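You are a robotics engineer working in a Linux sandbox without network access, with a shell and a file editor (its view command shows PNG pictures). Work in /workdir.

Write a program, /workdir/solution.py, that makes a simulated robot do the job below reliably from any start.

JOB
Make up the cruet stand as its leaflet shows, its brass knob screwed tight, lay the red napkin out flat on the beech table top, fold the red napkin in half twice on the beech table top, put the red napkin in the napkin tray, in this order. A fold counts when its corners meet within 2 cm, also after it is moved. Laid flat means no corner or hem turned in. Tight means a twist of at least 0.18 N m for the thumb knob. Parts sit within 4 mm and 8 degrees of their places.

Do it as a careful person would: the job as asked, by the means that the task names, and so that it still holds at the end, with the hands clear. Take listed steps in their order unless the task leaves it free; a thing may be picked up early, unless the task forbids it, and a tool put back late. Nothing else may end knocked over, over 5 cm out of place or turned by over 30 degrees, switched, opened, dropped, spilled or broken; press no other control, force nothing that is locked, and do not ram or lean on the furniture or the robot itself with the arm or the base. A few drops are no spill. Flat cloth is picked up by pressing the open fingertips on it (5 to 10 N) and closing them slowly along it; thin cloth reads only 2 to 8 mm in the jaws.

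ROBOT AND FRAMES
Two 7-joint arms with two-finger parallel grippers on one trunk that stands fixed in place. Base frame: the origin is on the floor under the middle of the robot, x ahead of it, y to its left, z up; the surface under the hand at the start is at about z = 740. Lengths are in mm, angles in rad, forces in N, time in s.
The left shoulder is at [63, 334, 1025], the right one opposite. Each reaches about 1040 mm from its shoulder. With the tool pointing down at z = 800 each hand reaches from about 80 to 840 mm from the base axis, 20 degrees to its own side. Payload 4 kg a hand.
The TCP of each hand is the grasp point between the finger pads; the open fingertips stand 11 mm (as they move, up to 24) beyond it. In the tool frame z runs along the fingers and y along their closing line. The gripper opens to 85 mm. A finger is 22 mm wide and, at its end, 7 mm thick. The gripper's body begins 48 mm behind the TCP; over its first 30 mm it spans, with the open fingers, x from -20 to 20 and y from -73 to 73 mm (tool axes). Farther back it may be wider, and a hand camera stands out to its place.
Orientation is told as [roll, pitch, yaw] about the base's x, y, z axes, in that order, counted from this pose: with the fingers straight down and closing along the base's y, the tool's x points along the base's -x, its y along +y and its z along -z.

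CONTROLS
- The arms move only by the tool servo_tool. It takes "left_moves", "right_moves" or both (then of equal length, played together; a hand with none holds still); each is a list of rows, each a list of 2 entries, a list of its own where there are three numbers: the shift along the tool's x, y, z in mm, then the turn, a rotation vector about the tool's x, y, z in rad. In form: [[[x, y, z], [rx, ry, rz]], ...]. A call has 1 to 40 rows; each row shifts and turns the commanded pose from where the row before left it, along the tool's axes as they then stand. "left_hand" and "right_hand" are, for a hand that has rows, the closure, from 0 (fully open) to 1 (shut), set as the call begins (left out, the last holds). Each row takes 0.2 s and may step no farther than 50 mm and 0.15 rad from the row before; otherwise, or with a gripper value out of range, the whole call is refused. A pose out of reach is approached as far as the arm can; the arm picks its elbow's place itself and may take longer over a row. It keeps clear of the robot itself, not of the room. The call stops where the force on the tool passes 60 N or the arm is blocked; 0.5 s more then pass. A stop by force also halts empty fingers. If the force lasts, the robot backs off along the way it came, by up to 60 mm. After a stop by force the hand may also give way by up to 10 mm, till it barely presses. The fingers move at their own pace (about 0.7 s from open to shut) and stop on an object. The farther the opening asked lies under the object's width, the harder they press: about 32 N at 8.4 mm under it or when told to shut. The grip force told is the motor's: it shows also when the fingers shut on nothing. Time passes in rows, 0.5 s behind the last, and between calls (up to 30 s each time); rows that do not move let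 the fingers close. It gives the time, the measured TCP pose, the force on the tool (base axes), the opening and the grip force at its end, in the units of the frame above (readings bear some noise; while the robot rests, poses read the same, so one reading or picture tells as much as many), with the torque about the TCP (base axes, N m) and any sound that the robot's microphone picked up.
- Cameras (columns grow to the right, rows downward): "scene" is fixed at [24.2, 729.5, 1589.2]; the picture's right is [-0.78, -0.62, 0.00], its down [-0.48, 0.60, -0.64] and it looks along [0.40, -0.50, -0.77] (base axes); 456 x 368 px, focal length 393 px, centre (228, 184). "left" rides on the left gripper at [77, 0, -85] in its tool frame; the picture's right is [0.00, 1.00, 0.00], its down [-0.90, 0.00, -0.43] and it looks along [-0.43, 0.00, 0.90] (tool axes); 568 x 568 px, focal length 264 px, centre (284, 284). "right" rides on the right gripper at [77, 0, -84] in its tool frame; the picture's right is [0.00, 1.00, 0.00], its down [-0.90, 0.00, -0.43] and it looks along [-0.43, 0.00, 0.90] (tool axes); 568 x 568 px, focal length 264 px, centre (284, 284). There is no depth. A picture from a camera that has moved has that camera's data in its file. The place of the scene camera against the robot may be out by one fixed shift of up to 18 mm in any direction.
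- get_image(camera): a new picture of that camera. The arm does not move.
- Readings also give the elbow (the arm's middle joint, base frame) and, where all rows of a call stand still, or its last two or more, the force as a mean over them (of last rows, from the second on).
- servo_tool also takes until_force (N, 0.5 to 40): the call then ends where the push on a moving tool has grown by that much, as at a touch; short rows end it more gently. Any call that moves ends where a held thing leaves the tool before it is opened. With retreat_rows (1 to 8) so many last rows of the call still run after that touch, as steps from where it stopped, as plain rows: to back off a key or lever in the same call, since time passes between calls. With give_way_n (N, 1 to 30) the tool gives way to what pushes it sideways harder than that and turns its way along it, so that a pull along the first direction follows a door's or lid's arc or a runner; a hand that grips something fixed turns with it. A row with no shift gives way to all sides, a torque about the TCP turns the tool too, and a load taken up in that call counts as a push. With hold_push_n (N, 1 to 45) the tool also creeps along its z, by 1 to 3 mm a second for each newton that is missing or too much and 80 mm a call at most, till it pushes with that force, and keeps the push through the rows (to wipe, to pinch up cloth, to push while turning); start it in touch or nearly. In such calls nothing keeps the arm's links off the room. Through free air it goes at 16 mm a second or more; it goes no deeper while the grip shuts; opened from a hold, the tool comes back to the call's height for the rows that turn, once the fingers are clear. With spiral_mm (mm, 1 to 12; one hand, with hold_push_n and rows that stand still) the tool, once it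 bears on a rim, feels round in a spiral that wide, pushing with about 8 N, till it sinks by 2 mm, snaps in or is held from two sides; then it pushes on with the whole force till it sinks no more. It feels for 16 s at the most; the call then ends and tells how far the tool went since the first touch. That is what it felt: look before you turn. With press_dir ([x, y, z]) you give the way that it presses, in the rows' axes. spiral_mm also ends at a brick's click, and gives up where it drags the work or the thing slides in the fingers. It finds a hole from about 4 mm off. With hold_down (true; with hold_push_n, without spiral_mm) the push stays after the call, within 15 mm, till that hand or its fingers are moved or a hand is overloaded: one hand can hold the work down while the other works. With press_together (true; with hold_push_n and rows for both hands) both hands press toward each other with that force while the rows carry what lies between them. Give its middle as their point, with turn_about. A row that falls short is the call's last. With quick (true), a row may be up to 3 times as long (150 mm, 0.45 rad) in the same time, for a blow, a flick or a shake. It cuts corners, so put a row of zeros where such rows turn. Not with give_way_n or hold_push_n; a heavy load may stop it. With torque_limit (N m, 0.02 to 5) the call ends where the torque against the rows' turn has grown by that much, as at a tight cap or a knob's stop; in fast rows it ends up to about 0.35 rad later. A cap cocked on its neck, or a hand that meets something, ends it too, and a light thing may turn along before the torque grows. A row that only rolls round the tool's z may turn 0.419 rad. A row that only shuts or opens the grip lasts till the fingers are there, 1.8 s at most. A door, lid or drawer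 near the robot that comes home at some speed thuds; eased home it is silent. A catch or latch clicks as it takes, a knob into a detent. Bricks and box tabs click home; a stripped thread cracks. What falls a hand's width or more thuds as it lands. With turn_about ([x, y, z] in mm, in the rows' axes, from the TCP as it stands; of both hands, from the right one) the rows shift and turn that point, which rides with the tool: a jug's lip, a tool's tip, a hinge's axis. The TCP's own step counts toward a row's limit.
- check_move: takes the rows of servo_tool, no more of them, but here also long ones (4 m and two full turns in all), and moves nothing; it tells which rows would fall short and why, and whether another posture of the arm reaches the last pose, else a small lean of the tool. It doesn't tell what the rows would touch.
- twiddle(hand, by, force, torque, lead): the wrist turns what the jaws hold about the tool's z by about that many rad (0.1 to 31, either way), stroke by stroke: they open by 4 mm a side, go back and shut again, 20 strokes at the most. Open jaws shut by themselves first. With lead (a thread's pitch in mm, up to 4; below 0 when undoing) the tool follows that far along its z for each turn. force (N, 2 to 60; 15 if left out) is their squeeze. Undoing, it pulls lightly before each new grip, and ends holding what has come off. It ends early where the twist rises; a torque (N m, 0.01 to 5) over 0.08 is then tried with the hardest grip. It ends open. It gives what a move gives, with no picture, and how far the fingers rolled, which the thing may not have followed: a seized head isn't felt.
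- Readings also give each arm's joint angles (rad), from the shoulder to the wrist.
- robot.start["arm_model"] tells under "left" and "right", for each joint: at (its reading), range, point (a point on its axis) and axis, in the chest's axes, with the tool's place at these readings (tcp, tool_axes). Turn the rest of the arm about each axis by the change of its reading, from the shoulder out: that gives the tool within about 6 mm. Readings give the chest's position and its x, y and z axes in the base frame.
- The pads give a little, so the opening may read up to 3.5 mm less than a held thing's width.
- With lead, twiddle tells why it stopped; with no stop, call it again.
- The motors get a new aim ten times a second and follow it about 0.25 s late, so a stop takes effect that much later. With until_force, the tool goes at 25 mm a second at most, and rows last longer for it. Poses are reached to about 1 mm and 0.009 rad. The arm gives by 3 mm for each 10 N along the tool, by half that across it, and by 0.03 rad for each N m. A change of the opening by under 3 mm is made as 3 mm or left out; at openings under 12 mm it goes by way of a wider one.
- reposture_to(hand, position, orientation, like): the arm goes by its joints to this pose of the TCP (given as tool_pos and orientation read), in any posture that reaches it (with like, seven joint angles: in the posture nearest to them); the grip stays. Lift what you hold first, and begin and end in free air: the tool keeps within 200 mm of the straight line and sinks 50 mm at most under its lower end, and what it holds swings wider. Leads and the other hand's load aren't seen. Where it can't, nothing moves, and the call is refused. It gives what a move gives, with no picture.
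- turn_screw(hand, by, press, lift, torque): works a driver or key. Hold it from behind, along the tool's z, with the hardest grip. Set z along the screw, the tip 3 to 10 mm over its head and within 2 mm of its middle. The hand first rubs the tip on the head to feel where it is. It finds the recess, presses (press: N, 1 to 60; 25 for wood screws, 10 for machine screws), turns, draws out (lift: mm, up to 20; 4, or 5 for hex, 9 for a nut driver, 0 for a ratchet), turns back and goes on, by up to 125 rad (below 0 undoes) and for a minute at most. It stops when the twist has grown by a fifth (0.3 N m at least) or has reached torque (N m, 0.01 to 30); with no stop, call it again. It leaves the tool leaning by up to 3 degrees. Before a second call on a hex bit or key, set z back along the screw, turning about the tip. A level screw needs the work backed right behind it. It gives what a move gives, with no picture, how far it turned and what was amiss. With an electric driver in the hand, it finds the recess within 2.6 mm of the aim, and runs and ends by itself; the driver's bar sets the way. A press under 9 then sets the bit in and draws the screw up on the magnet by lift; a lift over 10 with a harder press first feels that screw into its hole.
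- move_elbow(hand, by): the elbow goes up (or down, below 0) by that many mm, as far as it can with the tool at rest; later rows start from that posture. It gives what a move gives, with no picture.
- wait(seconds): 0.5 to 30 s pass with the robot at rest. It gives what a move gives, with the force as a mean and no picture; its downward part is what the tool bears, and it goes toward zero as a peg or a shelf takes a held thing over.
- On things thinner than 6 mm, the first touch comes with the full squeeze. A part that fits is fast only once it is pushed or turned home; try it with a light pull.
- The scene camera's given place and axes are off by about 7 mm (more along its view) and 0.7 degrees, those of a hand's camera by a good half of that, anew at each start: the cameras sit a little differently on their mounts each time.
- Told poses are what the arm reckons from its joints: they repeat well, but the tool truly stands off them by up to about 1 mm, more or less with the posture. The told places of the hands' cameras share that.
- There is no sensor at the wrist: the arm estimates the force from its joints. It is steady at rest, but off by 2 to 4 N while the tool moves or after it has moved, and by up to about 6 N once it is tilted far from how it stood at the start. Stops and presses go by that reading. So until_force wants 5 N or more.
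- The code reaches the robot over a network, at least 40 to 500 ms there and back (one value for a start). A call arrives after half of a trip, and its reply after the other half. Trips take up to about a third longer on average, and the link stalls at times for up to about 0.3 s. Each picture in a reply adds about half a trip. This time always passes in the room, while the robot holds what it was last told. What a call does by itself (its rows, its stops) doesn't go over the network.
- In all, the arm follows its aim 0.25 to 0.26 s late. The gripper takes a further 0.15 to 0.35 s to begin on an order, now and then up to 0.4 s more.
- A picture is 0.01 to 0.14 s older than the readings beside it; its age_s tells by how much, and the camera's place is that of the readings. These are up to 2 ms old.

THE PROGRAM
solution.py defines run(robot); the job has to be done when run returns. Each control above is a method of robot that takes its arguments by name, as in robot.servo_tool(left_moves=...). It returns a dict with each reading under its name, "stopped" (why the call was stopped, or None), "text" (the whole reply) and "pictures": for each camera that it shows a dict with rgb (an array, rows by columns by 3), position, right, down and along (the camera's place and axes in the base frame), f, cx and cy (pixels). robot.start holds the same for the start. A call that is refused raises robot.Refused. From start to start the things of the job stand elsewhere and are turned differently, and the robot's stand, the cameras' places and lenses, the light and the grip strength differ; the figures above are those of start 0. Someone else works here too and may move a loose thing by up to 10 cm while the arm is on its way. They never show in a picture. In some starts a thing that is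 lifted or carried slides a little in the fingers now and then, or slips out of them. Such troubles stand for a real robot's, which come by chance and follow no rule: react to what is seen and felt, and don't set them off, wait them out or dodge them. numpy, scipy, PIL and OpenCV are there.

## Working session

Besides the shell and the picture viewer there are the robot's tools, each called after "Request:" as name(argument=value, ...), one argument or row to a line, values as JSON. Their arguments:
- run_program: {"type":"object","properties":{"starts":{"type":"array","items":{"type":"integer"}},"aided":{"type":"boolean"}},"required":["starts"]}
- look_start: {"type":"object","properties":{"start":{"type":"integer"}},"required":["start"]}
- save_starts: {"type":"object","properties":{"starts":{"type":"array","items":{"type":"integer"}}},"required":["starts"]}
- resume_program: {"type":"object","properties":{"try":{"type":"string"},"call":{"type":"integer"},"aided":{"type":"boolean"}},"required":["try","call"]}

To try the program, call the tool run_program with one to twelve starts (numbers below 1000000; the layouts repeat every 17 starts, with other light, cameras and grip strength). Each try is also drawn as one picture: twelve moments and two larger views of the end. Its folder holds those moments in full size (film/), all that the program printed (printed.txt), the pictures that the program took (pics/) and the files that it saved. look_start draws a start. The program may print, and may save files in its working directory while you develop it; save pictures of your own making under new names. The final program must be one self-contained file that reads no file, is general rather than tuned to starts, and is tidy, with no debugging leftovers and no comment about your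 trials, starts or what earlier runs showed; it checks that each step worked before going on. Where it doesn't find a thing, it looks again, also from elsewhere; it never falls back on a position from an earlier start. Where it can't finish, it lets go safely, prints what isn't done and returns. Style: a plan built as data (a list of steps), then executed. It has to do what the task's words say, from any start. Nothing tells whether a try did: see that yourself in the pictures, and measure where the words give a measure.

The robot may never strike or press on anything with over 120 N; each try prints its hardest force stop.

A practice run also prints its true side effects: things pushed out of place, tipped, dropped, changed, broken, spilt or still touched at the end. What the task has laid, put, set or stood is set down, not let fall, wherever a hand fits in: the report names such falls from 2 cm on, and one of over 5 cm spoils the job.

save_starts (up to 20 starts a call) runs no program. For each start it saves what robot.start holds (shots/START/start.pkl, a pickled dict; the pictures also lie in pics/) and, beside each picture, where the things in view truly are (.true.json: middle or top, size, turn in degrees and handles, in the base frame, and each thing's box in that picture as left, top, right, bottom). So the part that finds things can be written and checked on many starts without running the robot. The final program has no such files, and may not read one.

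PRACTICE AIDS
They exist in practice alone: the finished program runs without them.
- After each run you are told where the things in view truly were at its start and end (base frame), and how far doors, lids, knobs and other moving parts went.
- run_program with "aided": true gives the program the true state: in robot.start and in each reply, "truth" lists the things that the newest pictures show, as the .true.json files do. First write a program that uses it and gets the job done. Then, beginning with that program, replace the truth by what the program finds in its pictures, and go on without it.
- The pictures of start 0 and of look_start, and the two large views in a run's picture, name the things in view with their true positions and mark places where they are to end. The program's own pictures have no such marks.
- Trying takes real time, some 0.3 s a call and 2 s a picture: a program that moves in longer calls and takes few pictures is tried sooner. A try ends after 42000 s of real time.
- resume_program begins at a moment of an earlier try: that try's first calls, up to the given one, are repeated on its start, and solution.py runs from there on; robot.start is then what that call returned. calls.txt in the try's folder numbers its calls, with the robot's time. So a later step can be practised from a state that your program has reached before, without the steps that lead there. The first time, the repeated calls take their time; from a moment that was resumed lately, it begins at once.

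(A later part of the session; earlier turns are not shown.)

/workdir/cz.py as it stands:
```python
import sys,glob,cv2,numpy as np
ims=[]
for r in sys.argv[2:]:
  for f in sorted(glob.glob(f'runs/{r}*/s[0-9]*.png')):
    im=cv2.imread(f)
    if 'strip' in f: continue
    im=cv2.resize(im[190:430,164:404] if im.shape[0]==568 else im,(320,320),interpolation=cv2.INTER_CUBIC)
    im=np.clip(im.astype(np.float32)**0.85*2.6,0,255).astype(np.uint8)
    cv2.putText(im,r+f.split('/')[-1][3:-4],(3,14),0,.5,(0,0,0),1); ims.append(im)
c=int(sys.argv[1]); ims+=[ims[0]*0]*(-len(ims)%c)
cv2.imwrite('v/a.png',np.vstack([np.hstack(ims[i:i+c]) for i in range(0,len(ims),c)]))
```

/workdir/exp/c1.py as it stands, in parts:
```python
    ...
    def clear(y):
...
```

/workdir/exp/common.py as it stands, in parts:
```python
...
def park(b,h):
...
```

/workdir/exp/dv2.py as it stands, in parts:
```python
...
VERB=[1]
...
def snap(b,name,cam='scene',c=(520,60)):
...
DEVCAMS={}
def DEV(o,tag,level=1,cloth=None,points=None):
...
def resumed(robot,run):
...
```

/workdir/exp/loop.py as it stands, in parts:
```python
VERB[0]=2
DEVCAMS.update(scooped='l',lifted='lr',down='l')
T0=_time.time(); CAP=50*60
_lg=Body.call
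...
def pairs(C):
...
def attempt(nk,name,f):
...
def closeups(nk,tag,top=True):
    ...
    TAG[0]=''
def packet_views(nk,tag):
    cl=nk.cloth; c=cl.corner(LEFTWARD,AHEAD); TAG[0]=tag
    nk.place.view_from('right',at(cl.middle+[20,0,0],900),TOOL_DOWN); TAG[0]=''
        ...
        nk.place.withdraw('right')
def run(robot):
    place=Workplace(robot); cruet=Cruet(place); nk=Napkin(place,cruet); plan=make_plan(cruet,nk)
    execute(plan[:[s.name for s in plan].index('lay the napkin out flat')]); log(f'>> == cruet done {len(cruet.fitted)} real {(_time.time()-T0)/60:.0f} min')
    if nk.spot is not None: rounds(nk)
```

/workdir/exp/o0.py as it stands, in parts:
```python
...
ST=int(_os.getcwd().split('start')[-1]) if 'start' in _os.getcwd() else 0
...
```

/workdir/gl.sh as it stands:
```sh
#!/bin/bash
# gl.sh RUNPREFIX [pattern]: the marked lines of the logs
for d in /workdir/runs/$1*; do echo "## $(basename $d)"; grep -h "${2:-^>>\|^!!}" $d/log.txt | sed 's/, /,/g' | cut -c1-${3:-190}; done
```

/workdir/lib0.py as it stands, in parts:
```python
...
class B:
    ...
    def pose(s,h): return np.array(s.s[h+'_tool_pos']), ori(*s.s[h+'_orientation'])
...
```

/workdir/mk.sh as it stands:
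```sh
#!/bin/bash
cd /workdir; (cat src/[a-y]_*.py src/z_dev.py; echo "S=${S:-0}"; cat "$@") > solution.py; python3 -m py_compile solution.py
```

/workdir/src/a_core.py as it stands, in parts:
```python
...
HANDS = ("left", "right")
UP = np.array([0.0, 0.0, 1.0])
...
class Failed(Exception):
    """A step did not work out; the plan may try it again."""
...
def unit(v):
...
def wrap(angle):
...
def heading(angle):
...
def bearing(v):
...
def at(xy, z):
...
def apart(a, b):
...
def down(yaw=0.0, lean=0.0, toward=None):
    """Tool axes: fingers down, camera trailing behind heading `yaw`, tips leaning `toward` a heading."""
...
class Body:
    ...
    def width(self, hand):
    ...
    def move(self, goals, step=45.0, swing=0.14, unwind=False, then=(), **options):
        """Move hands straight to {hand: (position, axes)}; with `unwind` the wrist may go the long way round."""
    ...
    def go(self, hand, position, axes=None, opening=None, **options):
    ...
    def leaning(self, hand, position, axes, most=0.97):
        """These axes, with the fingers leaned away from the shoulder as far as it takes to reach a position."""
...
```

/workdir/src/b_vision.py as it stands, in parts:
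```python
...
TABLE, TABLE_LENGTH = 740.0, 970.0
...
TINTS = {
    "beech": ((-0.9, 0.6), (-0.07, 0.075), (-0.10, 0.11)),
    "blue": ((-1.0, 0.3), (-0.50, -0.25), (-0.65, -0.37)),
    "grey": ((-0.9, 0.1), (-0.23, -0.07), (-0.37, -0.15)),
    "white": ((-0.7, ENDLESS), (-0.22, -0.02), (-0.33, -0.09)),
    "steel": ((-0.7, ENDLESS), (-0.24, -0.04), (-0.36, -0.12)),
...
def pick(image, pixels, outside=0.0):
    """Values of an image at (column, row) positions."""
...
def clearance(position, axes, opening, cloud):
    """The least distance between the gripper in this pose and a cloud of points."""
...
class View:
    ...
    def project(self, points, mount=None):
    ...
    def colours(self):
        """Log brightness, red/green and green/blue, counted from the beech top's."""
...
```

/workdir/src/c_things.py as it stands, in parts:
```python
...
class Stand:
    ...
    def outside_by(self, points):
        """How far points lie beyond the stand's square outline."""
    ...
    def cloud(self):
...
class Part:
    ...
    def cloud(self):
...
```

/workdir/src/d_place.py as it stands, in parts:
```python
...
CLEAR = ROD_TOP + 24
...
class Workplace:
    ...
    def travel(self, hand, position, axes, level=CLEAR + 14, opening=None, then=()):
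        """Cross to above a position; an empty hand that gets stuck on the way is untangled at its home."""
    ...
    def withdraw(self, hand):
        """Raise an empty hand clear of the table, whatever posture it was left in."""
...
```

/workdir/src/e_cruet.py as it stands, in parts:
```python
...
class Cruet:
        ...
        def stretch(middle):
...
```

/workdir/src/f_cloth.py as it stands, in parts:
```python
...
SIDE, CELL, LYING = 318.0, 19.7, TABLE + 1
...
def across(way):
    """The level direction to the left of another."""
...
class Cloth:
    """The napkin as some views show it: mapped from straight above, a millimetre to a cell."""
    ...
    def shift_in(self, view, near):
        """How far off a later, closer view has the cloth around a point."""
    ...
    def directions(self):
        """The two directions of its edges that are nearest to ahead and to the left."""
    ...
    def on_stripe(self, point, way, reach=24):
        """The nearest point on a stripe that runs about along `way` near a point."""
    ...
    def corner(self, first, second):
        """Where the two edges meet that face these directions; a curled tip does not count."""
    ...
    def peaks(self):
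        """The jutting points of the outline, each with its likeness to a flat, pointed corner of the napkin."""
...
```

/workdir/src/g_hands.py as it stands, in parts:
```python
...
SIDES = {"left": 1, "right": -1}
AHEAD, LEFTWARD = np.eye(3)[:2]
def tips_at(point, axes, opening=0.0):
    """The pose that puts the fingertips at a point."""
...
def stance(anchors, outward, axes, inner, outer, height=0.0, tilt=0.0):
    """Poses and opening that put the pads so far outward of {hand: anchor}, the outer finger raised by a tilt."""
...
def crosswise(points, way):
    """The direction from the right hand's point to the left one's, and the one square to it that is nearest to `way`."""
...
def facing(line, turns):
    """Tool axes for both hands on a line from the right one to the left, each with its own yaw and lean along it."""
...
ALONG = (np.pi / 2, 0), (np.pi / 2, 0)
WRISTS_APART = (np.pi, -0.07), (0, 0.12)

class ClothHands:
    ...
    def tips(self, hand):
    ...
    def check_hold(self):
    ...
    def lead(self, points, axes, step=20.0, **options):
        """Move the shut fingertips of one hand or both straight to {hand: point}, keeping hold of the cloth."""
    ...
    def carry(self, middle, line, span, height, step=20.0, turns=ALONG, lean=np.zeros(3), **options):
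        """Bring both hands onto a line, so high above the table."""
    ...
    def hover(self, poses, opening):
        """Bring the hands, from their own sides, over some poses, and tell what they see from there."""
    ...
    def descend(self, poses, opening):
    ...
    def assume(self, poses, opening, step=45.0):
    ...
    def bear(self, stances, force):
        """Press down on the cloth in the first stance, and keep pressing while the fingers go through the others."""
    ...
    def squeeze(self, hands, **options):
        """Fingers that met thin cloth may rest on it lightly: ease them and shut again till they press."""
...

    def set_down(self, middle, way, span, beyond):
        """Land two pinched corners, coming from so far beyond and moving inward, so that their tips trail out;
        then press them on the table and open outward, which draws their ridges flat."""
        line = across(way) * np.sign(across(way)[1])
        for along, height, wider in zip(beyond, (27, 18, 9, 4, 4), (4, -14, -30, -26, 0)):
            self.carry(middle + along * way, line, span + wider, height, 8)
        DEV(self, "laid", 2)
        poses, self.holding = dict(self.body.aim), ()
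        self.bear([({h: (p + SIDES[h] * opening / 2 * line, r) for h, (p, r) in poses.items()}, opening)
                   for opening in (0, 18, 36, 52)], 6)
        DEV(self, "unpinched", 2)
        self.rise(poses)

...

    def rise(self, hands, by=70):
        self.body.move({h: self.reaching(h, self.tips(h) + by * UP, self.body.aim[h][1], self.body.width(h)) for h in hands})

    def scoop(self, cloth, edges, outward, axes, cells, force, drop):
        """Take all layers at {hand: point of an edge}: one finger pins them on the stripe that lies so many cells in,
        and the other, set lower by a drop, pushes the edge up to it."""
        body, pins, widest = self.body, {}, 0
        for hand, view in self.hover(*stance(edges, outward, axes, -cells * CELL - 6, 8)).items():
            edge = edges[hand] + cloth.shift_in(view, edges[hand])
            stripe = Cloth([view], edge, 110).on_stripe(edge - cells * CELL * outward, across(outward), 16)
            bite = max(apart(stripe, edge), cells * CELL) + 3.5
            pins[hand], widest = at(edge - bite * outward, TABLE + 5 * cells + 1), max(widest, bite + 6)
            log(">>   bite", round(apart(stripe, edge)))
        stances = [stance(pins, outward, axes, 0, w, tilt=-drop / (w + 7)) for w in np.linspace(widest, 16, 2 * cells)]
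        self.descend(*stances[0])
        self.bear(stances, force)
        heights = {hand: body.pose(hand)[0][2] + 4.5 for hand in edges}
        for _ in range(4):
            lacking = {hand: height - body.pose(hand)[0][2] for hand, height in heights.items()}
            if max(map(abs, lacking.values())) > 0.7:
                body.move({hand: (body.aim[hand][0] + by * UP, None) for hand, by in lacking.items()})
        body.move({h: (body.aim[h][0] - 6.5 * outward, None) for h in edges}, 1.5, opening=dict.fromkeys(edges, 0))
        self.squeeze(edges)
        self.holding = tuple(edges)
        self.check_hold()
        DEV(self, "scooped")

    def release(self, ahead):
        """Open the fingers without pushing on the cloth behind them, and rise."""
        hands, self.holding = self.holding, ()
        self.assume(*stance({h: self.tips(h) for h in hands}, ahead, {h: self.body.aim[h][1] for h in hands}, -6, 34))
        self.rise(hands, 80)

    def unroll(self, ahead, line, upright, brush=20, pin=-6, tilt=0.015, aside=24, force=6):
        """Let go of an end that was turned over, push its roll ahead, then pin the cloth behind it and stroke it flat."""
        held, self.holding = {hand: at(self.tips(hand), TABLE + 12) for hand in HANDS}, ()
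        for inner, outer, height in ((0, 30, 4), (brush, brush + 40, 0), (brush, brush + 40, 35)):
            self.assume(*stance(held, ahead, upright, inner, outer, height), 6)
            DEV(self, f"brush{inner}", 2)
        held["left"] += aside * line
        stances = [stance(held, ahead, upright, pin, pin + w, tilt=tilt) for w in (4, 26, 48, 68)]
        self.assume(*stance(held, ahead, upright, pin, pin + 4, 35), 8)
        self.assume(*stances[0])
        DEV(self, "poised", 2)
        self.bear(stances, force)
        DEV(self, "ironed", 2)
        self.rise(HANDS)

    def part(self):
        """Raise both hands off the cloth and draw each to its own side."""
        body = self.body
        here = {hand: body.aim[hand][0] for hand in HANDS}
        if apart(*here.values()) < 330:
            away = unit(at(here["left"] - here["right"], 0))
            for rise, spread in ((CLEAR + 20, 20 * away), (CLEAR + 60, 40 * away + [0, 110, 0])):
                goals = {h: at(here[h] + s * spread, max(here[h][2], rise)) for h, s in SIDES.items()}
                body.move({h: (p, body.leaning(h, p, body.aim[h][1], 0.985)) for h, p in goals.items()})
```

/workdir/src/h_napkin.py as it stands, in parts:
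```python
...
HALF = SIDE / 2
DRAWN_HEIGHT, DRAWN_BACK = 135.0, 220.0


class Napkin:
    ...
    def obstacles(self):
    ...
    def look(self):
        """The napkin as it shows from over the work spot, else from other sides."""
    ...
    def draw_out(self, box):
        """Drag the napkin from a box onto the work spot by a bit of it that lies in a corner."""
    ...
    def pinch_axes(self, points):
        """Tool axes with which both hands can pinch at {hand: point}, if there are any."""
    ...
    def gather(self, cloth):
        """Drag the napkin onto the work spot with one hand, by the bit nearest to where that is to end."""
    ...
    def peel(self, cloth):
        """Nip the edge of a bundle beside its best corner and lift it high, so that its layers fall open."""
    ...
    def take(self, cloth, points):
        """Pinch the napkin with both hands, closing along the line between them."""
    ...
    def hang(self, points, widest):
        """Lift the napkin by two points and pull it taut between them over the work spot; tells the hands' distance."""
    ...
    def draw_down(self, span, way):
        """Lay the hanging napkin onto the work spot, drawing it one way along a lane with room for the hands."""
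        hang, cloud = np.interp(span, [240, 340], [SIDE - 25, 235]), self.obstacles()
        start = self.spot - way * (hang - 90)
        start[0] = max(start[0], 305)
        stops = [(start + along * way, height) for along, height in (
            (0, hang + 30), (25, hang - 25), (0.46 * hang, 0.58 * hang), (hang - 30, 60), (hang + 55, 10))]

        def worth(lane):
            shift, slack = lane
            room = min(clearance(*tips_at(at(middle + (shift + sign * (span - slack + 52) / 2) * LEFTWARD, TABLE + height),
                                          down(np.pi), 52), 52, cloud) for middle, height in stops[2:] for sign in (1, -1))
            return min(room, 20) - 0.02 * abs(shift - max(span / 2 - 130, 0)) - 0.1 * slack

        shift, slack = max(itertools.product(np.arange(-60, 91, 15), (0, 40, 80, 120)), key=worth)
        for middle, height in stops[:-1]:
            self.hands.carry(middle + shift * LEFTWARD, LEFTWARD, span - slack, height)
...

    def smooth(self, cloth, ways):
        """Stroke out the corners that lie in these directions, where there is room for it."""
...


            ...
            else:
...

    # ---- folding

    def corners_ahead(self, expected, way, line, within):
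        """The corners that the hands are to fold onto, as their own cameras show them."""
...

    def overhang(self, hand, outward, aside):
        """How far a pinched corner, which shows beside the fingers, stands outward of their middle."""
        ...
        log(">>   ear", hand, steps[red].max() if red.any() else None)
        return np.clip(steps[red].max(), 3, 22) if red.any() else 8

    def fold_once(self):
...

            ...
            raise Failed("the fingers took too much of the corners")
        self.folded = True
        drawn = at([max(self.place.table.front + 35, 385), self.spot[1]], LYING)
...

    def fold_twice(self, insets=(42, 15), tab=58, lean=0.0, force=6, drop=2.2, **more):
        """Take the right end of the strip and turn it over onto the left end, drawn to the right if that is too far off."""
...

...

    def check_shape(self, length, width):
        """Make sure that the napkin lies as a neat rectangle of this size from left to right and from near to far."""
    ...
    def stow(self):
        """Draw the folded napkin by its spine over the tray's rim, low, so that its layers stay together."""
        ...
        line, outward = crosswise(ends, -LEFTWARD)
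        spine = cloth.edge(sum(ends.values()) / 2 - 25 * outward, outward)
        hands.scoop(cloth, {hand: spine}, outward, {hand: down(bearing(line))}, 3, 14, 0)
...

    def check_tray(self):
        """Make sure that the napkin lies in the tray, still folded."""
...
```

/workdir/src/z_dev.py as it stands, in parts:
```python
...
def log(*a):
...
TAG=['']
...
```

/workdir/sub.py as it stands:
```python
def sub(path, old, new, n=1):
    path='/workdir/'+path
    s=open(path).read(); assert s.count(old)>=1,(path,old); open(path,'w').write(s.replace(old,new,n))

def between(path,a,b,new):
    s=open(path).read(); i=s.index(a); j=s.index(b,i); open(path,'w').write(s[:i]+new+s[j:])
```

```bash
cd /workdir && cp -r src src_158 && python3 - <<'E'
exec(open('/workdir/sub.py').read())
G,H='src/g_hands.py','src/h_napkin.py'
between(G,"    def set_down(","    def rise(",'''    def set_down(self, middle, way, span, beyond=(0, 0, 0, 0, 0)):
        """Land two pinched corners, coming from so far beyond and moving inward, so that their tips trail out."""
        line = across(way) * np.sign(across(way)[1])
        for along, height, wider in zip(beyond, (27, 18, 9, 4, 4), (4, -14, -30, -26, 0)):
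            self.carry(middle + along * way, line, span + wider, height, 8)
        DEV(self, "laid", 2)
        self.unpinch(line)

    def unpinch(self, line):
        """Press both pinches on the table and open them outward, which draws their ridges flat."""
        poses, self.holding = dict(self.body.aim), ()
        self.bear([({h: (p + SIDES[h] * opening / 2 * line, r) for h, (p, r) in poses.items()}, opening)
                   for opening in (0, 18, 36, 52)], 6)
        DEV(self, "unpinched", 2)
        self.rise(poses)

    def stroke(self, pins, outward, axes):
        """Pin the cloth at {hand: point} with one finger and smooth it outward with the other."""
        stances = [stance(pins, outward, axes, 0, w, tilt=1.4 / (w + 7)) for w in (10, 32, 54, 72)]
        self.assume(*stance(pins, outward, axes, 0, 10, 35), 12)
        self.assume(*stances[0])
        self.bear(stances, 6)
        DEV(self, "ironed", 2)
        self.rise(pins, 45)

''')
between(G,"    def scoop(","    def release(",'''    def rake(self, pins, outward, axes, opening, force):
        """Pin all layers at {hand: point} with one finger, while the other, set a little lower, pushes their edge up to it."""
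        stances = [stance(pins, outward, axes, 0, w, tilt=-2 / (w + 7)) for w in np.linspace(opening, 16, 4)]
        self.descend(*stances[0])
        self.bear(stances, force)
        self.holding = tuple(pins)

    def scoop(self, cloth, edges, outward, axes):
        """Take both layers at {hand: point of an edge}, as a ridge between the edge and its first stripe."""
        body, pins, widest = self.body, {}, 0
        for hand, view in self.hover(*stance(edges, outward, axes, -2 * CELL - 6, 8)).items():
            edge = edges[hand] + cloth.shift_in(view, edges[hand])
            stripe = Cloth([view], edge, 110).on_stripe(edge - 2 * CELL * outward, across(outward), 16)
            bite = max(apart(stripe, edge), 2 * CELL) + 3
            pins[hand], widest = at(edge - bite * outward, TABLE + 11), max(widest, bite + 6)
            log(">>   bite", round(apart(stripe, edge)))
        self.rake(pins, outward, axes, widest, 6)
        heights = {hand: body.pose(hand)[0][2] + 4.5 for hand in edges}
        for _ in range(4):
            lacking = {hand: height - body.pose(hand)[0][2] for hand, height in heights.items()}
            if max(map(abs, lacking.values())) > 0.7:
                body.move({hand: (body.aim[hand][0] + by * UP, None) for hand, by in lacking.items()})
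        body.move({h: (body.aim[h][0] - 6.5 * outward, None) for h in edges}, 1.5, opening=dict.fromkeys(edges, 0))
        self.squeeze(edges)
        self.check_hold()
        DEV(self, "scooped")

    def clasp(self, cloth, hand, spine, outward, axes):
        """Take the folded napkin by the faces of its spine, stood up between the fingers."""
        view = self.hover(*stance({hand: spine}, outward, {hand: axes}, -29, 8))[hand]
        spine = spine + cloth.shift_in(view, spine)
        spine = Cloth([view], spine, 110, LYING + 6).edge(spine - 25 * outward, outward)
        self.rake({hand: at(spine - 29 * outward, TABLE + 16)}, outward, {hand: axes}, 39, 10)
        position, axes = self.body.aim[hand]
        self.bear([({hand: (position - 5 * outward, axes)}, 0)], 5)
        self.squeeze([hand])
        DEV(self, "clasped")

''')
between(G,"    def unroll(","    def part(self)",'''    def unroll(self, ahead, line, axes):
        """Let go of an end that was turned over, push its roll ahead and stroke it flat, last along the hem."""
        held, self.holding = {hand: at(self.tips(hand), TABLE + 12) for hand in HANDS}, ()
        for inner, outer, height in ((0, 30, 4), (20, 60, 0), (20, 60, 35)):
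            self.assume(*stance(held, ahead, axes, inner, outer, height), 6)
        DEV(self, "brushed", 2)
        self.stroke({hand: point - 10 * ahead for hand, point in held.items()}, ahead, axes)
        self.stroke({hand: point + 6 * ahead + 25 * line for hand, point in held.items()}, ahead, axes)

''')
sub(G,"WRISTS_APART = (np.pi, -0.07), (0, 0.12)","WRISTS_APART = (np.pi, -0.09), (0, 0.14)")
sub(H,"""        hang, cloud = np.interp(span, [240, 340], [SIDE - 25, 235]), self.obstacles()""","""        hang, cloud = np.interp(span, [240, 340], [SIDE - 25, 235]), self.obstacles()""")
sub(H,"(0, hang + 30), (25, hang - 25), (0.46 * hang, 0.58 * hang)","(0, hang + 30), (0, hang - 3), (70, hang - 38), (0.52 * hang, 0.58 * hang)")
sub(H,"for middle, height in stops[2:] for sign","for middle, height in stops[3:] for sign")
between(H,"    def smooth(self","    # ---- folding",'''    def hem(self, cloth, outward):
        """Where the hands take the two corners of the spread napkin's far or near hem."""
        corners = {hand: cloth.corner(outward, sign * cloth.directions()[1]) for hand, sign in SIDES.items()}
        line, outward = crosswise(corners, outward)
        return {h: cloth.edge(corners[h] - 35 * sign * line - 25 * outward, outward) - 10 * outward for h, sign in SIDES.items()}

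    def lift_corners(self, cloth, points):
        """Lift two corners a little and set them down again, which lets a tip that was tucked under fall out."""
        middle, line, span = sum(points.values()) / 2, unit(points["left"] - points["right"]), apart(*points.values()) - 24
        self.take(cloth, points)
        self.hands.carry(middle, line, span + 14, 55)
        self.hands.set_down(middle, across(line), span)

    def lay_flat(self):
        """Hang the napkin up and lay it down till it is spread, with no corner turned in."""
        lifted = False
        for _ in range(14):
            before, cloth = self.cloth, self.look()
            self.stalls = self.stalls + 1 if before and abs(cloth.area - before.area) < 0.06 * SIDE ** 2 else 0
            spread, holds, ahead = cloth.area / SIDE ** 2, self.holds(cloth), cloth.directions()[0]
            flaws = cloth.flaws(np.interp(self.stalls, [6, 14], [0.65, 0.5])) if spread > 0.88 else []
            hems = [hem for hem in (self.hem(cloth, ahead * np.sign(way @ ahead)) for way in flaws) if self.pinch_axes(hem)]
            points = hems[0] if hems else holds[self.stalls // 2 % len(holds)] if holds else None
            DEV(self, "look", 1, cloth, points)
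            log(">>   flaws", len(flaws), lifted, [round(p.likeness * 100) for p in cloth.peaks()])
            if spread > 0.915 and not flaws:
                return
            boxes = [box for box in (self.basket, self.tray) if np.mean(box.outside_by(cloth.outline) < 10) > 0.6]
            lifted = bool(hems) and not lifted
            if boxes:
                self.draw_out(boxes[0])
            elif lifted:
                self.lift_corners(cloth, points)
            elif spread < 0.28 and (self.folded or self.stalls % 3 == 2):
                self.peel(cloth)
            elif points:
                way = AHEAD * np.sign(across(points["left"] - points["right"]) @ (cloth.middle - points["left"]))
                self.take(cloth, points)
                self.draw_down(self.hang(points, 380), way)
            else:
                self.gather(cloth)
            self.folded = self.folded and bool(boxes)
        raise Failed("the napkin would not lie flat")

''')
between(H,"        return np.clip(steps[red].max(), 3, 22)","        self.folded = True",'''        return np.clip(steps[red].max(), 3, 22) if red.any() else None

    def fold_once(self):
        """Hang the napkin by its far corners, lay its lower half toward the robot and bring the upper half back over it.

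        The upper half ends a little to the left, so that both layers can be scooped up at the right end."""
        hands, points = self.hands, self.hem(self.cloth, self.cloth.directions()[0])
        line, outward = crosswise(points, AHEAD)
        self.take(self.cloth, points)
        tabs = {hand: self.overhang(hand, outward, sign * line) for hand, sign in SIDES.items()}
        if None in tabs.values() or not all(1.4 < self.body.width(hand) < 2.7 for hand in HANDS):
            hands.unpinch(line)
            raise Failed("the fingers did not take the corners cleanly")
        span = self.hang(points, 270)
        if not 213 < span < 231:
            self.draw_down(span, -AHEAD)
            raise Failed("the fingers took too much or too little of the corners")
''')
between(H,"    def fold_twice(","    def check_shape(",'''    def take_end(self, cloth):
        """Scoop up the right end of the strip and lift it a little; tells the hands' middle, their line and their distance."""
        hands, (ahead, left) = self.hands, cloth.directions()
        ends = {hand: cloth.corner(-left, sign * ahead) for hand, sign in SIDES.items()}
        line, outward = crosswise(ends, -left)
        insets = {"left": HEM_INSET, "right": np.clip(apart(*ends.values()) - HEM_INSET - 98, 5, 15)}
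        edges = {h: cloth.edge(ends[h] - sign * insets[h] * line - 25 * outward, outward) for h, sign in SIDES.items()}
        hands.scoop(cloth, edges, outward, facing(line, WRISTS_APART))
        held = {hand: at(hands.tips(hand), LYING) for hand in HANDS}
        middle, span = sum(held.values()) / 2, max(apart(*held.values()), 94)
        hands.carry(middle - 10 * outward, line, span, 45, 20, WRISTS_APART)
        DEV(self, "lifted", 2)
        view = self.place.look("left")
        behind = held["left"] + np.arange(14, 30)[:, None, None] * outward + np.arange(15, 32)[:, None] * line
        log(">>   behind", np.mean(pick(view.colours()[..., 1], view.project(behind)) > TINTS["red"][1][0]).round(2))
        if np.mean(pick(view.colours()[..., 1], view.project(behind)) > TINTS["red"][1][0]) > 0.25:
            hands.carry(middle, line, span, 10, 20, WRISTS_APART)
            hands.release(outward)
            hands.stroke({h: p - 24 * outward + 10 * line + 10 * UP for h, p in held.items()}, outward, facing(line, WRISTS_APART))
            raise Failed("the lower layer stayed on the table")
        return middle, line, span

    def fold_twice(self):
        """Turn the right end of the strip over onto the left end, drawn to the right if that is too far off."""
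        hands, (ahead, left) = self.hands, self.cloth.directions()
        goals = {hand: self.cloth.corner(left, sign * ahead) for hand, sign in SIDES.items()}
        (line, way), cloud = crosswise(goals, left), self.cruet.obstacles(None)

        def fits(pull):
            poses = {h: tips_at(at(goals[h] - pull * left - 20 * way - 20 * SIDES[h] * line, LYING), axes, 72)
                     for h, axes in facing(line, WRISTS_APART).items()}
            return all(self.body.arms[h].stretch(*pose) < 0.97 and clearance(*pose, 72, cloud) > 10 for h, pose in poses.items())

        most = min(goal[1] for goal in goals.values()) - DRAWN_BACK - self.tray.cloud()[:, 1].max() + 20
        pull = next((pull for pull in np.arange(0, most, 10) if fits(pull)), max(most, 0))
        log(">>   pull", pull, most)
        start, end_line, span = self.take_end(self.cloth)
        if pull:
            goals = {hand: goal - pull * left for hand, goal in goals.items()}
            along = (sum(goals.values()) / 2 - start) @ left - DRAWN_BACK
            hands.carry(start + along * left, end_line, span, DRAWN_HEIGHT, 15, WRISTS_APART)
            DEV(self, "pulled", 2)
        for back, height, within in ((155, 108, 50), (ROLL + 50, 70, 20), (ROLL + 15, 40, 0), (ROLL, 18, 0)):
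            hands.carry(goals["left"] - (HEM_INSET - 6 + span / 2) * line - back * way, line, span, height, 20, WRISTS_APART)
            if within:
                goals = self.corners_ahead(goals, way, line, within)
                line, way = crosswise(goals, way)
        DEV(self, "down", 2)
        hands.unroll(way, line, facing(line, WRISTS_APART))

''')
sub(H,"DRAWN_HEIGHT, DRAWN_BACK = 135.0, 220.0","""DRAWN_HEIGHT, DRAWN_BACK = 135.0, 220.0
HEM_INSET = 42.0  # how far from the hem the end of the strip is held
ROLL = 68.0  # how far that end, turned over and smoothed out, reaches beyond the fingers""")
between(H,"        spine = cloth.edge(sum(ends","    def check_tray",'''        spine, axes = cloth.edge(sum(ends.values()) / 2 + 8 * line - 25 * outward, outward), down(bearing(line))
        hands.clasp(cloth, hand, spine, outward, axes)
        yaw = wrap(4 * tray.angle) / 4
        way, goal = heading(yaw - np.pi / 2), tray.middle + 12 * heading(yaw)
        hands.lead({hand: hands.tips(hand) + 25 * outward + 30 * UP}, {hand: axes})
        for along, height in ((-160, 50), (-50, 50), (20, 40), (52, 12)):
            if (goal + along * way - hands.tips(hand)) @ way > 0:
                hands.lead({hand: goal + along * way + height * UP}, {hand: down(yaw)})
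                DEV(self, "drag", 2)
        hands.release(way)

''')
between('exp/loop.py',"def packet_views","def run(",'''def packet_views(nk,tag,h):
    cl=nk.cloth; a,l=cl.directions(); out=unit(a+l); c=cl.corner(l,a); TAG[0]=tag; R=down(bearing(-out)); b=nk.body
    try:
        nk.place.park('right' if h=='left' else 'left'); nk.place.travel(h,at(c-77*out,CLEAR),R,opening=85)
        for d in (77,25):
            p=at(c-d*out,800)
            if clearance(p,R,85,nk.obstacles())>8: b.go(h,p,b.leaning(h,p,R,0.985)); nk.place.look(h)
        nk.hands.rise([h],110)
    except Failed as e: log('!! views',e)
    TAG[0]=''
def rounds(nk):
    b=nk.body
    while True:
        if not attempt(nk,'flat',nk.lay_flat): continue
        if not attempt(nk,'fold1',lambda:(nk.fold_once(),closeups(nk,'strip'))): continue
        for _ in range(2):
            attempt(nk,'check1',lambda:nk.check_shape(SIDE,HALF)); g=pairs(corners(b)); log('>> RESULT1',round(g))
            ok=g<=24 and attempt(nk,'fold2',lambda:(nk.fold_twice(),closeups(nk,'packet')))
            if ok or g>24: break
        if not ok: continue
        attempt(nk,'check2',lambda:(nk.check_shape(HALF,HALF),packet_views(nk,'packet_top','left'))); g=spread(corners(b)); log('>> RESULT2',g)
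        if g>50: continue
        nk.place.park('left')
        if not attempt(nk,'stow',nk.stow): continue
        attempt(nk,'check3',lambda:(nk.check_tray(),packet_views(nk,'tray_top','right'))); log('>> RESULT3',spread(corners(b)))
        nk.place.withdraw('right')
''')
sub('exp/loop.py',"DEVCAMS.update(scooped='l',lifted='lr',down='l')","DEVCAMS.update(scooped='l',lifted='l',down='l',brushed='l',ironed='l')")
sub('exp/loop.py',"CAP=50*60","CAP=45*60")
E
cat > exp/q3.py <<'E'
def run(robot):
    nk,b=resumed(robot,f'158_start{ST}'); log('>> began',_time.strftime('%H:%M:%S'))
    VERB[0]=1; DEVCAMS.clear(); DEVCAMS.update(lifted='l',ironed='l')
    nk.check_shape(SIDE,HALF)
    nk.fold_twice(); snap(b,'after','left'); nk.check_shape(HALF,HALF); packet_views(nk,'packet_top','left'); nk.place.park('left')
    nk.stow(); nk.check_tray(); packet_views(nk,'tray_top','right')
E
S=78 ./mk.sh exp/dv2.py exp/var.py exp/o0.py exp/loop.py exp/q3.py
```

```text
(no output)
```

Request:
resume_program(
  try="158_start78",
  call=531,
  aided=true,
)

```text
start 78: the program ran to its end; ended at 1357 s after 100 calls; force stops 0; side effects: none; picture: runs/167_start78/film.png
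truly, at the start (base frame, mm): cruet stand middle [633.0, 317.0, 803.0], turned -4.0 degrees; handle post middle [464.0, 329.0, 796.0], turned -92.0 degrees; salt shaker middle [339.0, 191.0, 778.0], turned -53.0 degrees; pepper shaker middle [556.0, 151.0, 778.0], turned -170.0 degrees; sesame oil cruet middle [529.0, 69.0, 784.0], turned -12.0 degrees; rice vinegar cruet middle [448.0, 1.0, 784.0], turned 9.0 degrees; thumb knob middle [353.0, 390.0, 751.0], turned -68.0 degrees; red napkin middle [722.0, -320.0, 770.0], its own corners [[682.0, -197.0, 759.0], [629.0, -376.0, 756.0], [782.0, -439.0, 757.0], [809.0, -262.0, 757.0]], 32% lying open; beech table top top [648.0, -50.0, 740.0], turned -90.0 degrees; napkin tray top [458.0, -370.0, 745.0], turned -90.0 degrees; peg board middle [434.0, 330.0, 755.0], turned -92.0 degrees; napkin tray middle [458.0, -370.0, 754.0], turned -90.0 degrees; leaflet middle [869.0, 173.0, 873.0], turned -87.0 degrees
truly, at the end (base frame, mm): cruet stand middle [633.0, 317.0, 803.0], turned -4.0 degrees; handle post middle [632.0, 317.0, 810.0], turned -90.0 degrees; salt shaker middle [591.0, 280.0, 790.0], turned -15.0 degrees; pepper shaker middle [669.0, 275.0, 790.0], turned -35.0 degrees; sesame oil cruet middle [595.0, 359.0, 796.0], turned -79.0 degrees; rice vinegar cruet middle [674.0, 354.0, 796.0], turned -133.0 degrees; thumb knob middle [633.0, 317.0, 865.0], turned 38.0 degrees; red napkin middle [456.0, -368.0, 749.0], its own corners [[531.0, -296.0, 751.0], [523.0, -298.0, 750.0], [544.0, -302.0, 748.0], [528.0, -303.0, 746.0]], 27% lying open; beech table top top [648.0, -50.0, 740.0], turned -90.0 degrees; napkin tray top [458.0, -370.0, 745.0], turned -90.0 degrees; napkin tray middle [458.0,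 -370.0, 754.0], turned -90.0 degrees; linen basket middle [720.0, -321.0, 758.0], turned -100.0 degrees; peg board middle [434.0, 330.0, 755.0], turned -92.0 degrees; splash collar middle [423.0, -665.0, 753.0], turned -90.0 degrees
```

```bash
cd /workdir; ./gl.sh 167 | cut -c1-170; python3 cz.py 6 167
```

```text
## 167_start78
>> began 21:20:40
>> strip call 3 t 1205.7 open 0.52 area 0.477 32 [545,172,741] [1,6,5] 01 [553,-145,741] [3,10,1]
>>   size [327. 168.] 0.95
>>   pull 0.0 239.42284250792778
>>   bite 47
>>   bite 49
>>   scooped  #24 32 [545,169,741] [4,3,5] 01 [551,-90,742] [0,-5,11] tips [([518,-87,744],2.3),([421,-84,747],2.7)]
>>   lifted   #26 32 [545,169,741] [4,3,5] 01 [552,-82,782] [1,-4,12] tips [([519,-78,784],2.3),([422,-71,787],2.7)]
>>   behind 0.0
>>   goals [550,167,741] [418,204,741]
>>   goals [551,167,741] [412,200,741]
>>   down
>>   brushed
>>   ironed   #45 order 3210 [556,166,741] [[7,3,1],[-8,13,2],[-10,32,6]] SPREAD 34 33 tips [([507,134,743],73.0),([411,156,744],72.6)]
>>   ironed   #53 order 0312 [553,194,741] [[4,-29,0],[-2,-18,1],[13,-29,1]] SPREAD 31 31 tips [([534,145,742],73.0),([438,166,744],72.6)]
>> packet call 60 t 1287.0 open 0.28 area 0.254 order 0321 [553,193,741] [[4,-28,0],[13,-28,1],[-2,-17,2]] SPREAD 30 30
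>>   size [165. 174.] 1.01
>>   clasped  #83 order 3210 [562,175,741] [[11,-1,1],[-4,10,5],[7,8,7]] SPREAD 19 18 tips [([400,420,1069],85.1),([470,76,742],1.9)]
>>   drag
>>   drag
>>   drag
>>   drag
>> stowed call 93 t 1346.0 open 0.27 area 0.25 order 3210 [528,-303,746] [[16,1,2],[-5,5,4],[3,7,5]] SPREAD 21 21
>>   size [161. 174.] 1.0
```

View /workdir/v/a.png

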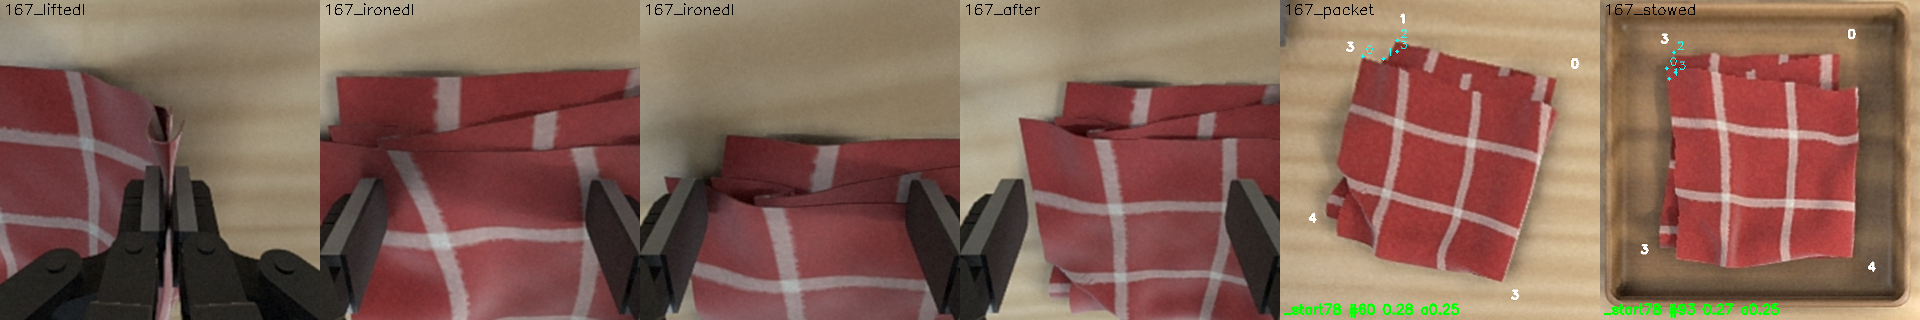

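```bash
cd /workdir
python3 - <<'E'
exec(open('/workdir/sub.py').read())
G,H='src/g_hands.py','src/h_napkin.py'
between(G,"    def stroke(","    def rise(",'''    def stroke(self, pins, outward, axes):
        """Pin the cloth at {hand: point} with one finger, brush it outward with the other, and pat it down."""
        stances = [stance(pins, outward, axes, 0, w, tilt=lift / (w + 7))
                   for w, lift in ((20, 4), (40, 4), (60, 4), (76, 4), (62, 4), (62, -1))]
        self.assume(*stance(pins, outward, axes, 0, 20, 35), 12)
        self.assume(*stances[0])
        self.bear(stances, 6)
        DEV(self, "ironed", 2)
        self.rise(pins, 45)

''')
sub(G,"point - 10 * ahead for hand","point - 20 * ahead for hand")
sub(G,"point + 6 * ahead + 25 * line","point - 14 * ahead + 22 * line")
sub(H,"""        insets = {"left": HEM_INSET, "right": np.clip(apart(*ends.values()) - HEM_INSET - 98, 5, 15)}
        edges = {h: cloth.edge(ends[h] - sign * insets[h] * line - 25 * outward, outward) for h, sign in SIDES.items()}
""","""        sides = {h: cloth.edge(sum(ends.values()) / 2 - 32 * outward, sign * line) for h, sign in SIDES.items()}
        insets = {"left": HEM_INSET, "right": np.clip(apart(*sides.values()) - HEM_INSET - 98, 7, 15)}
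        edges = {hand: cloth.edge(sides[hand] - sign * insets[hand] * line, outward) for hand, sign in SIDES.items()}
""")
sub(H,"HEM_INSET = 42.0","HEM_INSET = 40.0")
between(H,"        (line, way), cloud = crosswise(goals, left)","    def check_shape(",'''        cloud = self.cruet.obstacles(None)

        def fits(pull):
            poses = {h: tips_at(at(goals[h] - (pull + 30) * left - 20 * SIDES[h] * ahead, LYING), axes, 76)
                     for h, axes in facing(ahead, WRISTS_APART).items()}
            return all(self.body.arms[h].stretch(*pose) < 0.97 and clearance(*pose, 76, cloud) > 10 for h, pose in poses.items())

        most = min(goal[1] for goal in goals.values()) - DRAWN_BACK - self.tray.cloud()[:, 1].max() + 20
        pull = next((pull for pull in np.arange(0, most, 10) if fits(pull)), max(most, 0))
        log(">>   pull", pull, most)
        start, line, span = self.take_end(self.cloth)
        if pull:
            goals = {hand: goal - pull * left for hand, goal in goals.items()}
            along = (sum(goals.values()) / 2 - start) @ left - DRAWN_BACK
            hands.carry(start + along * left, line, span, DRAWN_HEIGHT, 15, WRISTS_APART)
            DEV(self, "pulled", 2)
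        for back, height, within in ((155, 108, 50), (ROLL + 50, 70, 20), (ROLL + 15, 40, 0), (ROLL, 18, 0)):
            line = unit(ahead + crosswise(goals, left)[0])
            hands.carry(goals["left"] - (HEM_INSET - 3 + span / 2) * line - back * left, line, span, height, 20, WRISTS_APART)
            if within:
                goals = self.corners_ahead(goals, left, ahead, within)
        DEV(self, "down", 2)
        hands.unroll(across(line), line, facing(line, WRISTS_APART))

''')
sub('exp/q3.py',"; packet_views(nk,'packet_top','left'); nk.place.park('left')\n    nk.stow(); nk.check_tray(); packet_views(nk,'tray_top','right')","")
sub('exp/q3.py',"ironed='l'","ironed='l',down='l'")
E
S=78 ./mk.sh exp/dv2.py exp/var.py exp/o0.py exp/loop.py exp/q3.py
```

```text
(no output)
```

Request:
resume_program(
  try="158_start78",
  call=531,
  aided=true,
)

```text
start 78: the program ran to its end; ended at 1286 s after 60 calls; force stops 0; side effects: none; picture: runs/168_start78/film.png
truly, at the start (base frame, mm): cruet stand middle [633.0, 317.0, 803.0], turned -4.0 degrees; handle post middle [464.0, 329.0, 796.0], turned -92.0 degrees; salt shaker middle [339.0, 191.0, 778.0], turned -53.0 degrees; pepper shaker middle [556.0, 151.0, 778.0], turned -170.0 degrees; sesame oil cruet middle [529.0, 69.0, 784.0], turned -12.0 degrees; rice vinegar cruet middle [448.0, 1.0, 784.0], turned 9.0 degrees; thumb knob middle [353.0, 390.0, 751.0], turned -68.0 degrees; red napkin middle [722.0, -320.0, 770.0], its own corners [[682.0, -197.0, 759.0], [629.0, -376.0, 756.0], [782.0, -439.0, 757.0], [809.0, -262.0, 757.0]], 32% lying open; beech table top top [648.0, -50.0, 740.0], turned -90.0 degrees; napkin tray top [458.0, -370.0, 745.0], turned -90.0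 degrees; peg board middle [434.0, 330.0, 755.0], turned -92.0 degrees; napkin tray middle [458.0, -370.0, 754.0], turned -90.0 degrees; leaflet middle [869.0, 173.0, 873.0], turned -87.0 degrees
truly, at the end (base frame, mm): cruet stand middle [633.0, 317.0, 803.0], turned -4.0 degrees; handle post middle [632.0, 317.0, 810.0], turned -90.0 degrees; salt shaker middle [591.0, 280.0, 790.0], turned -15.0 degrees; pepper shaker middle [669.0, 275.0, 790.0], turned -35.0 degrees; sesame oil cruet middle [595.0, 359.0, 796.0], turned -79.0 degrees; rice vinegar cruet middle [674.0, 354.0, 796.0], turned -133.0 degrees; thumb knob middle [633.0, 317.0, 865.0], turned 38.0 degrees; red napkin middle [469.0, 103.0, 744.0], its own corners [[554.0, 153.0, 743.0], [552.0, 167.0, 751.0], [559.0, 168.0, 748.0], [549.0, 167.0, 741.0]], 28% lying open; beech table top top [648.0, -50.0, 740.0], turned -90.0 degrees; napkin tray top [458.0, -370.0, 745.0], turned -90.0 degrees; peg board middle [434.0, 330.0, 755.0], turned -92.0 degrees
```

```bash
cd /workdir; ./gl.sh 168 | cut -c1-170 | tail -12; python3 cz.py 6 168
```

```text
>>   bite 51
>>   scooped  #19 32 [545,171,741] [4,3,5] 01 [551,-101,744] [-8,1,4] tips [([516,-87,745],2.3),([418,-83,749],2.7)]
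>>   lifted   #21 32 [545,171,741] [4,3,5] 01 [552,-92,785] [-9,1,4] tips [([517,-78,785],2.3),([419,-71,786],2.7)]
>>   behind 0.0
>>   goals [548,172,741] [407,196,741]
>>   goals [549,172,741] [408,198,741]
>>   down     #31 32 [547,167,741] [5,2,5] 01 [544,94,759] [-9,1,3] tips [([510,108,758],2.3),([413,118,759],2.7)]
>>   brushed
>>   ironed   #43 order 3021 [549,164,741] [[7,-21,3],[7,2,7],[3,3,13]] SPREAD 26 24 tips [([512,121,741],63.8),([414,131,743],63.1)]
>>   ironed   #53 order 3210 [551,159,740] [[9,2,0],[3,5,1],[4,-11,4]] SPREAD 16 16 tips [([534,124,741],63.5),([437,134,743],63.5)]
>> packet call 60 t 1285.7 open 0.28 area 0.259 order 3021 [549,167,741] [[5,-14,2],[10,1,7],[3,0,10]] SPREAD 16 15
>>   size [168. 174.] 1.03
```

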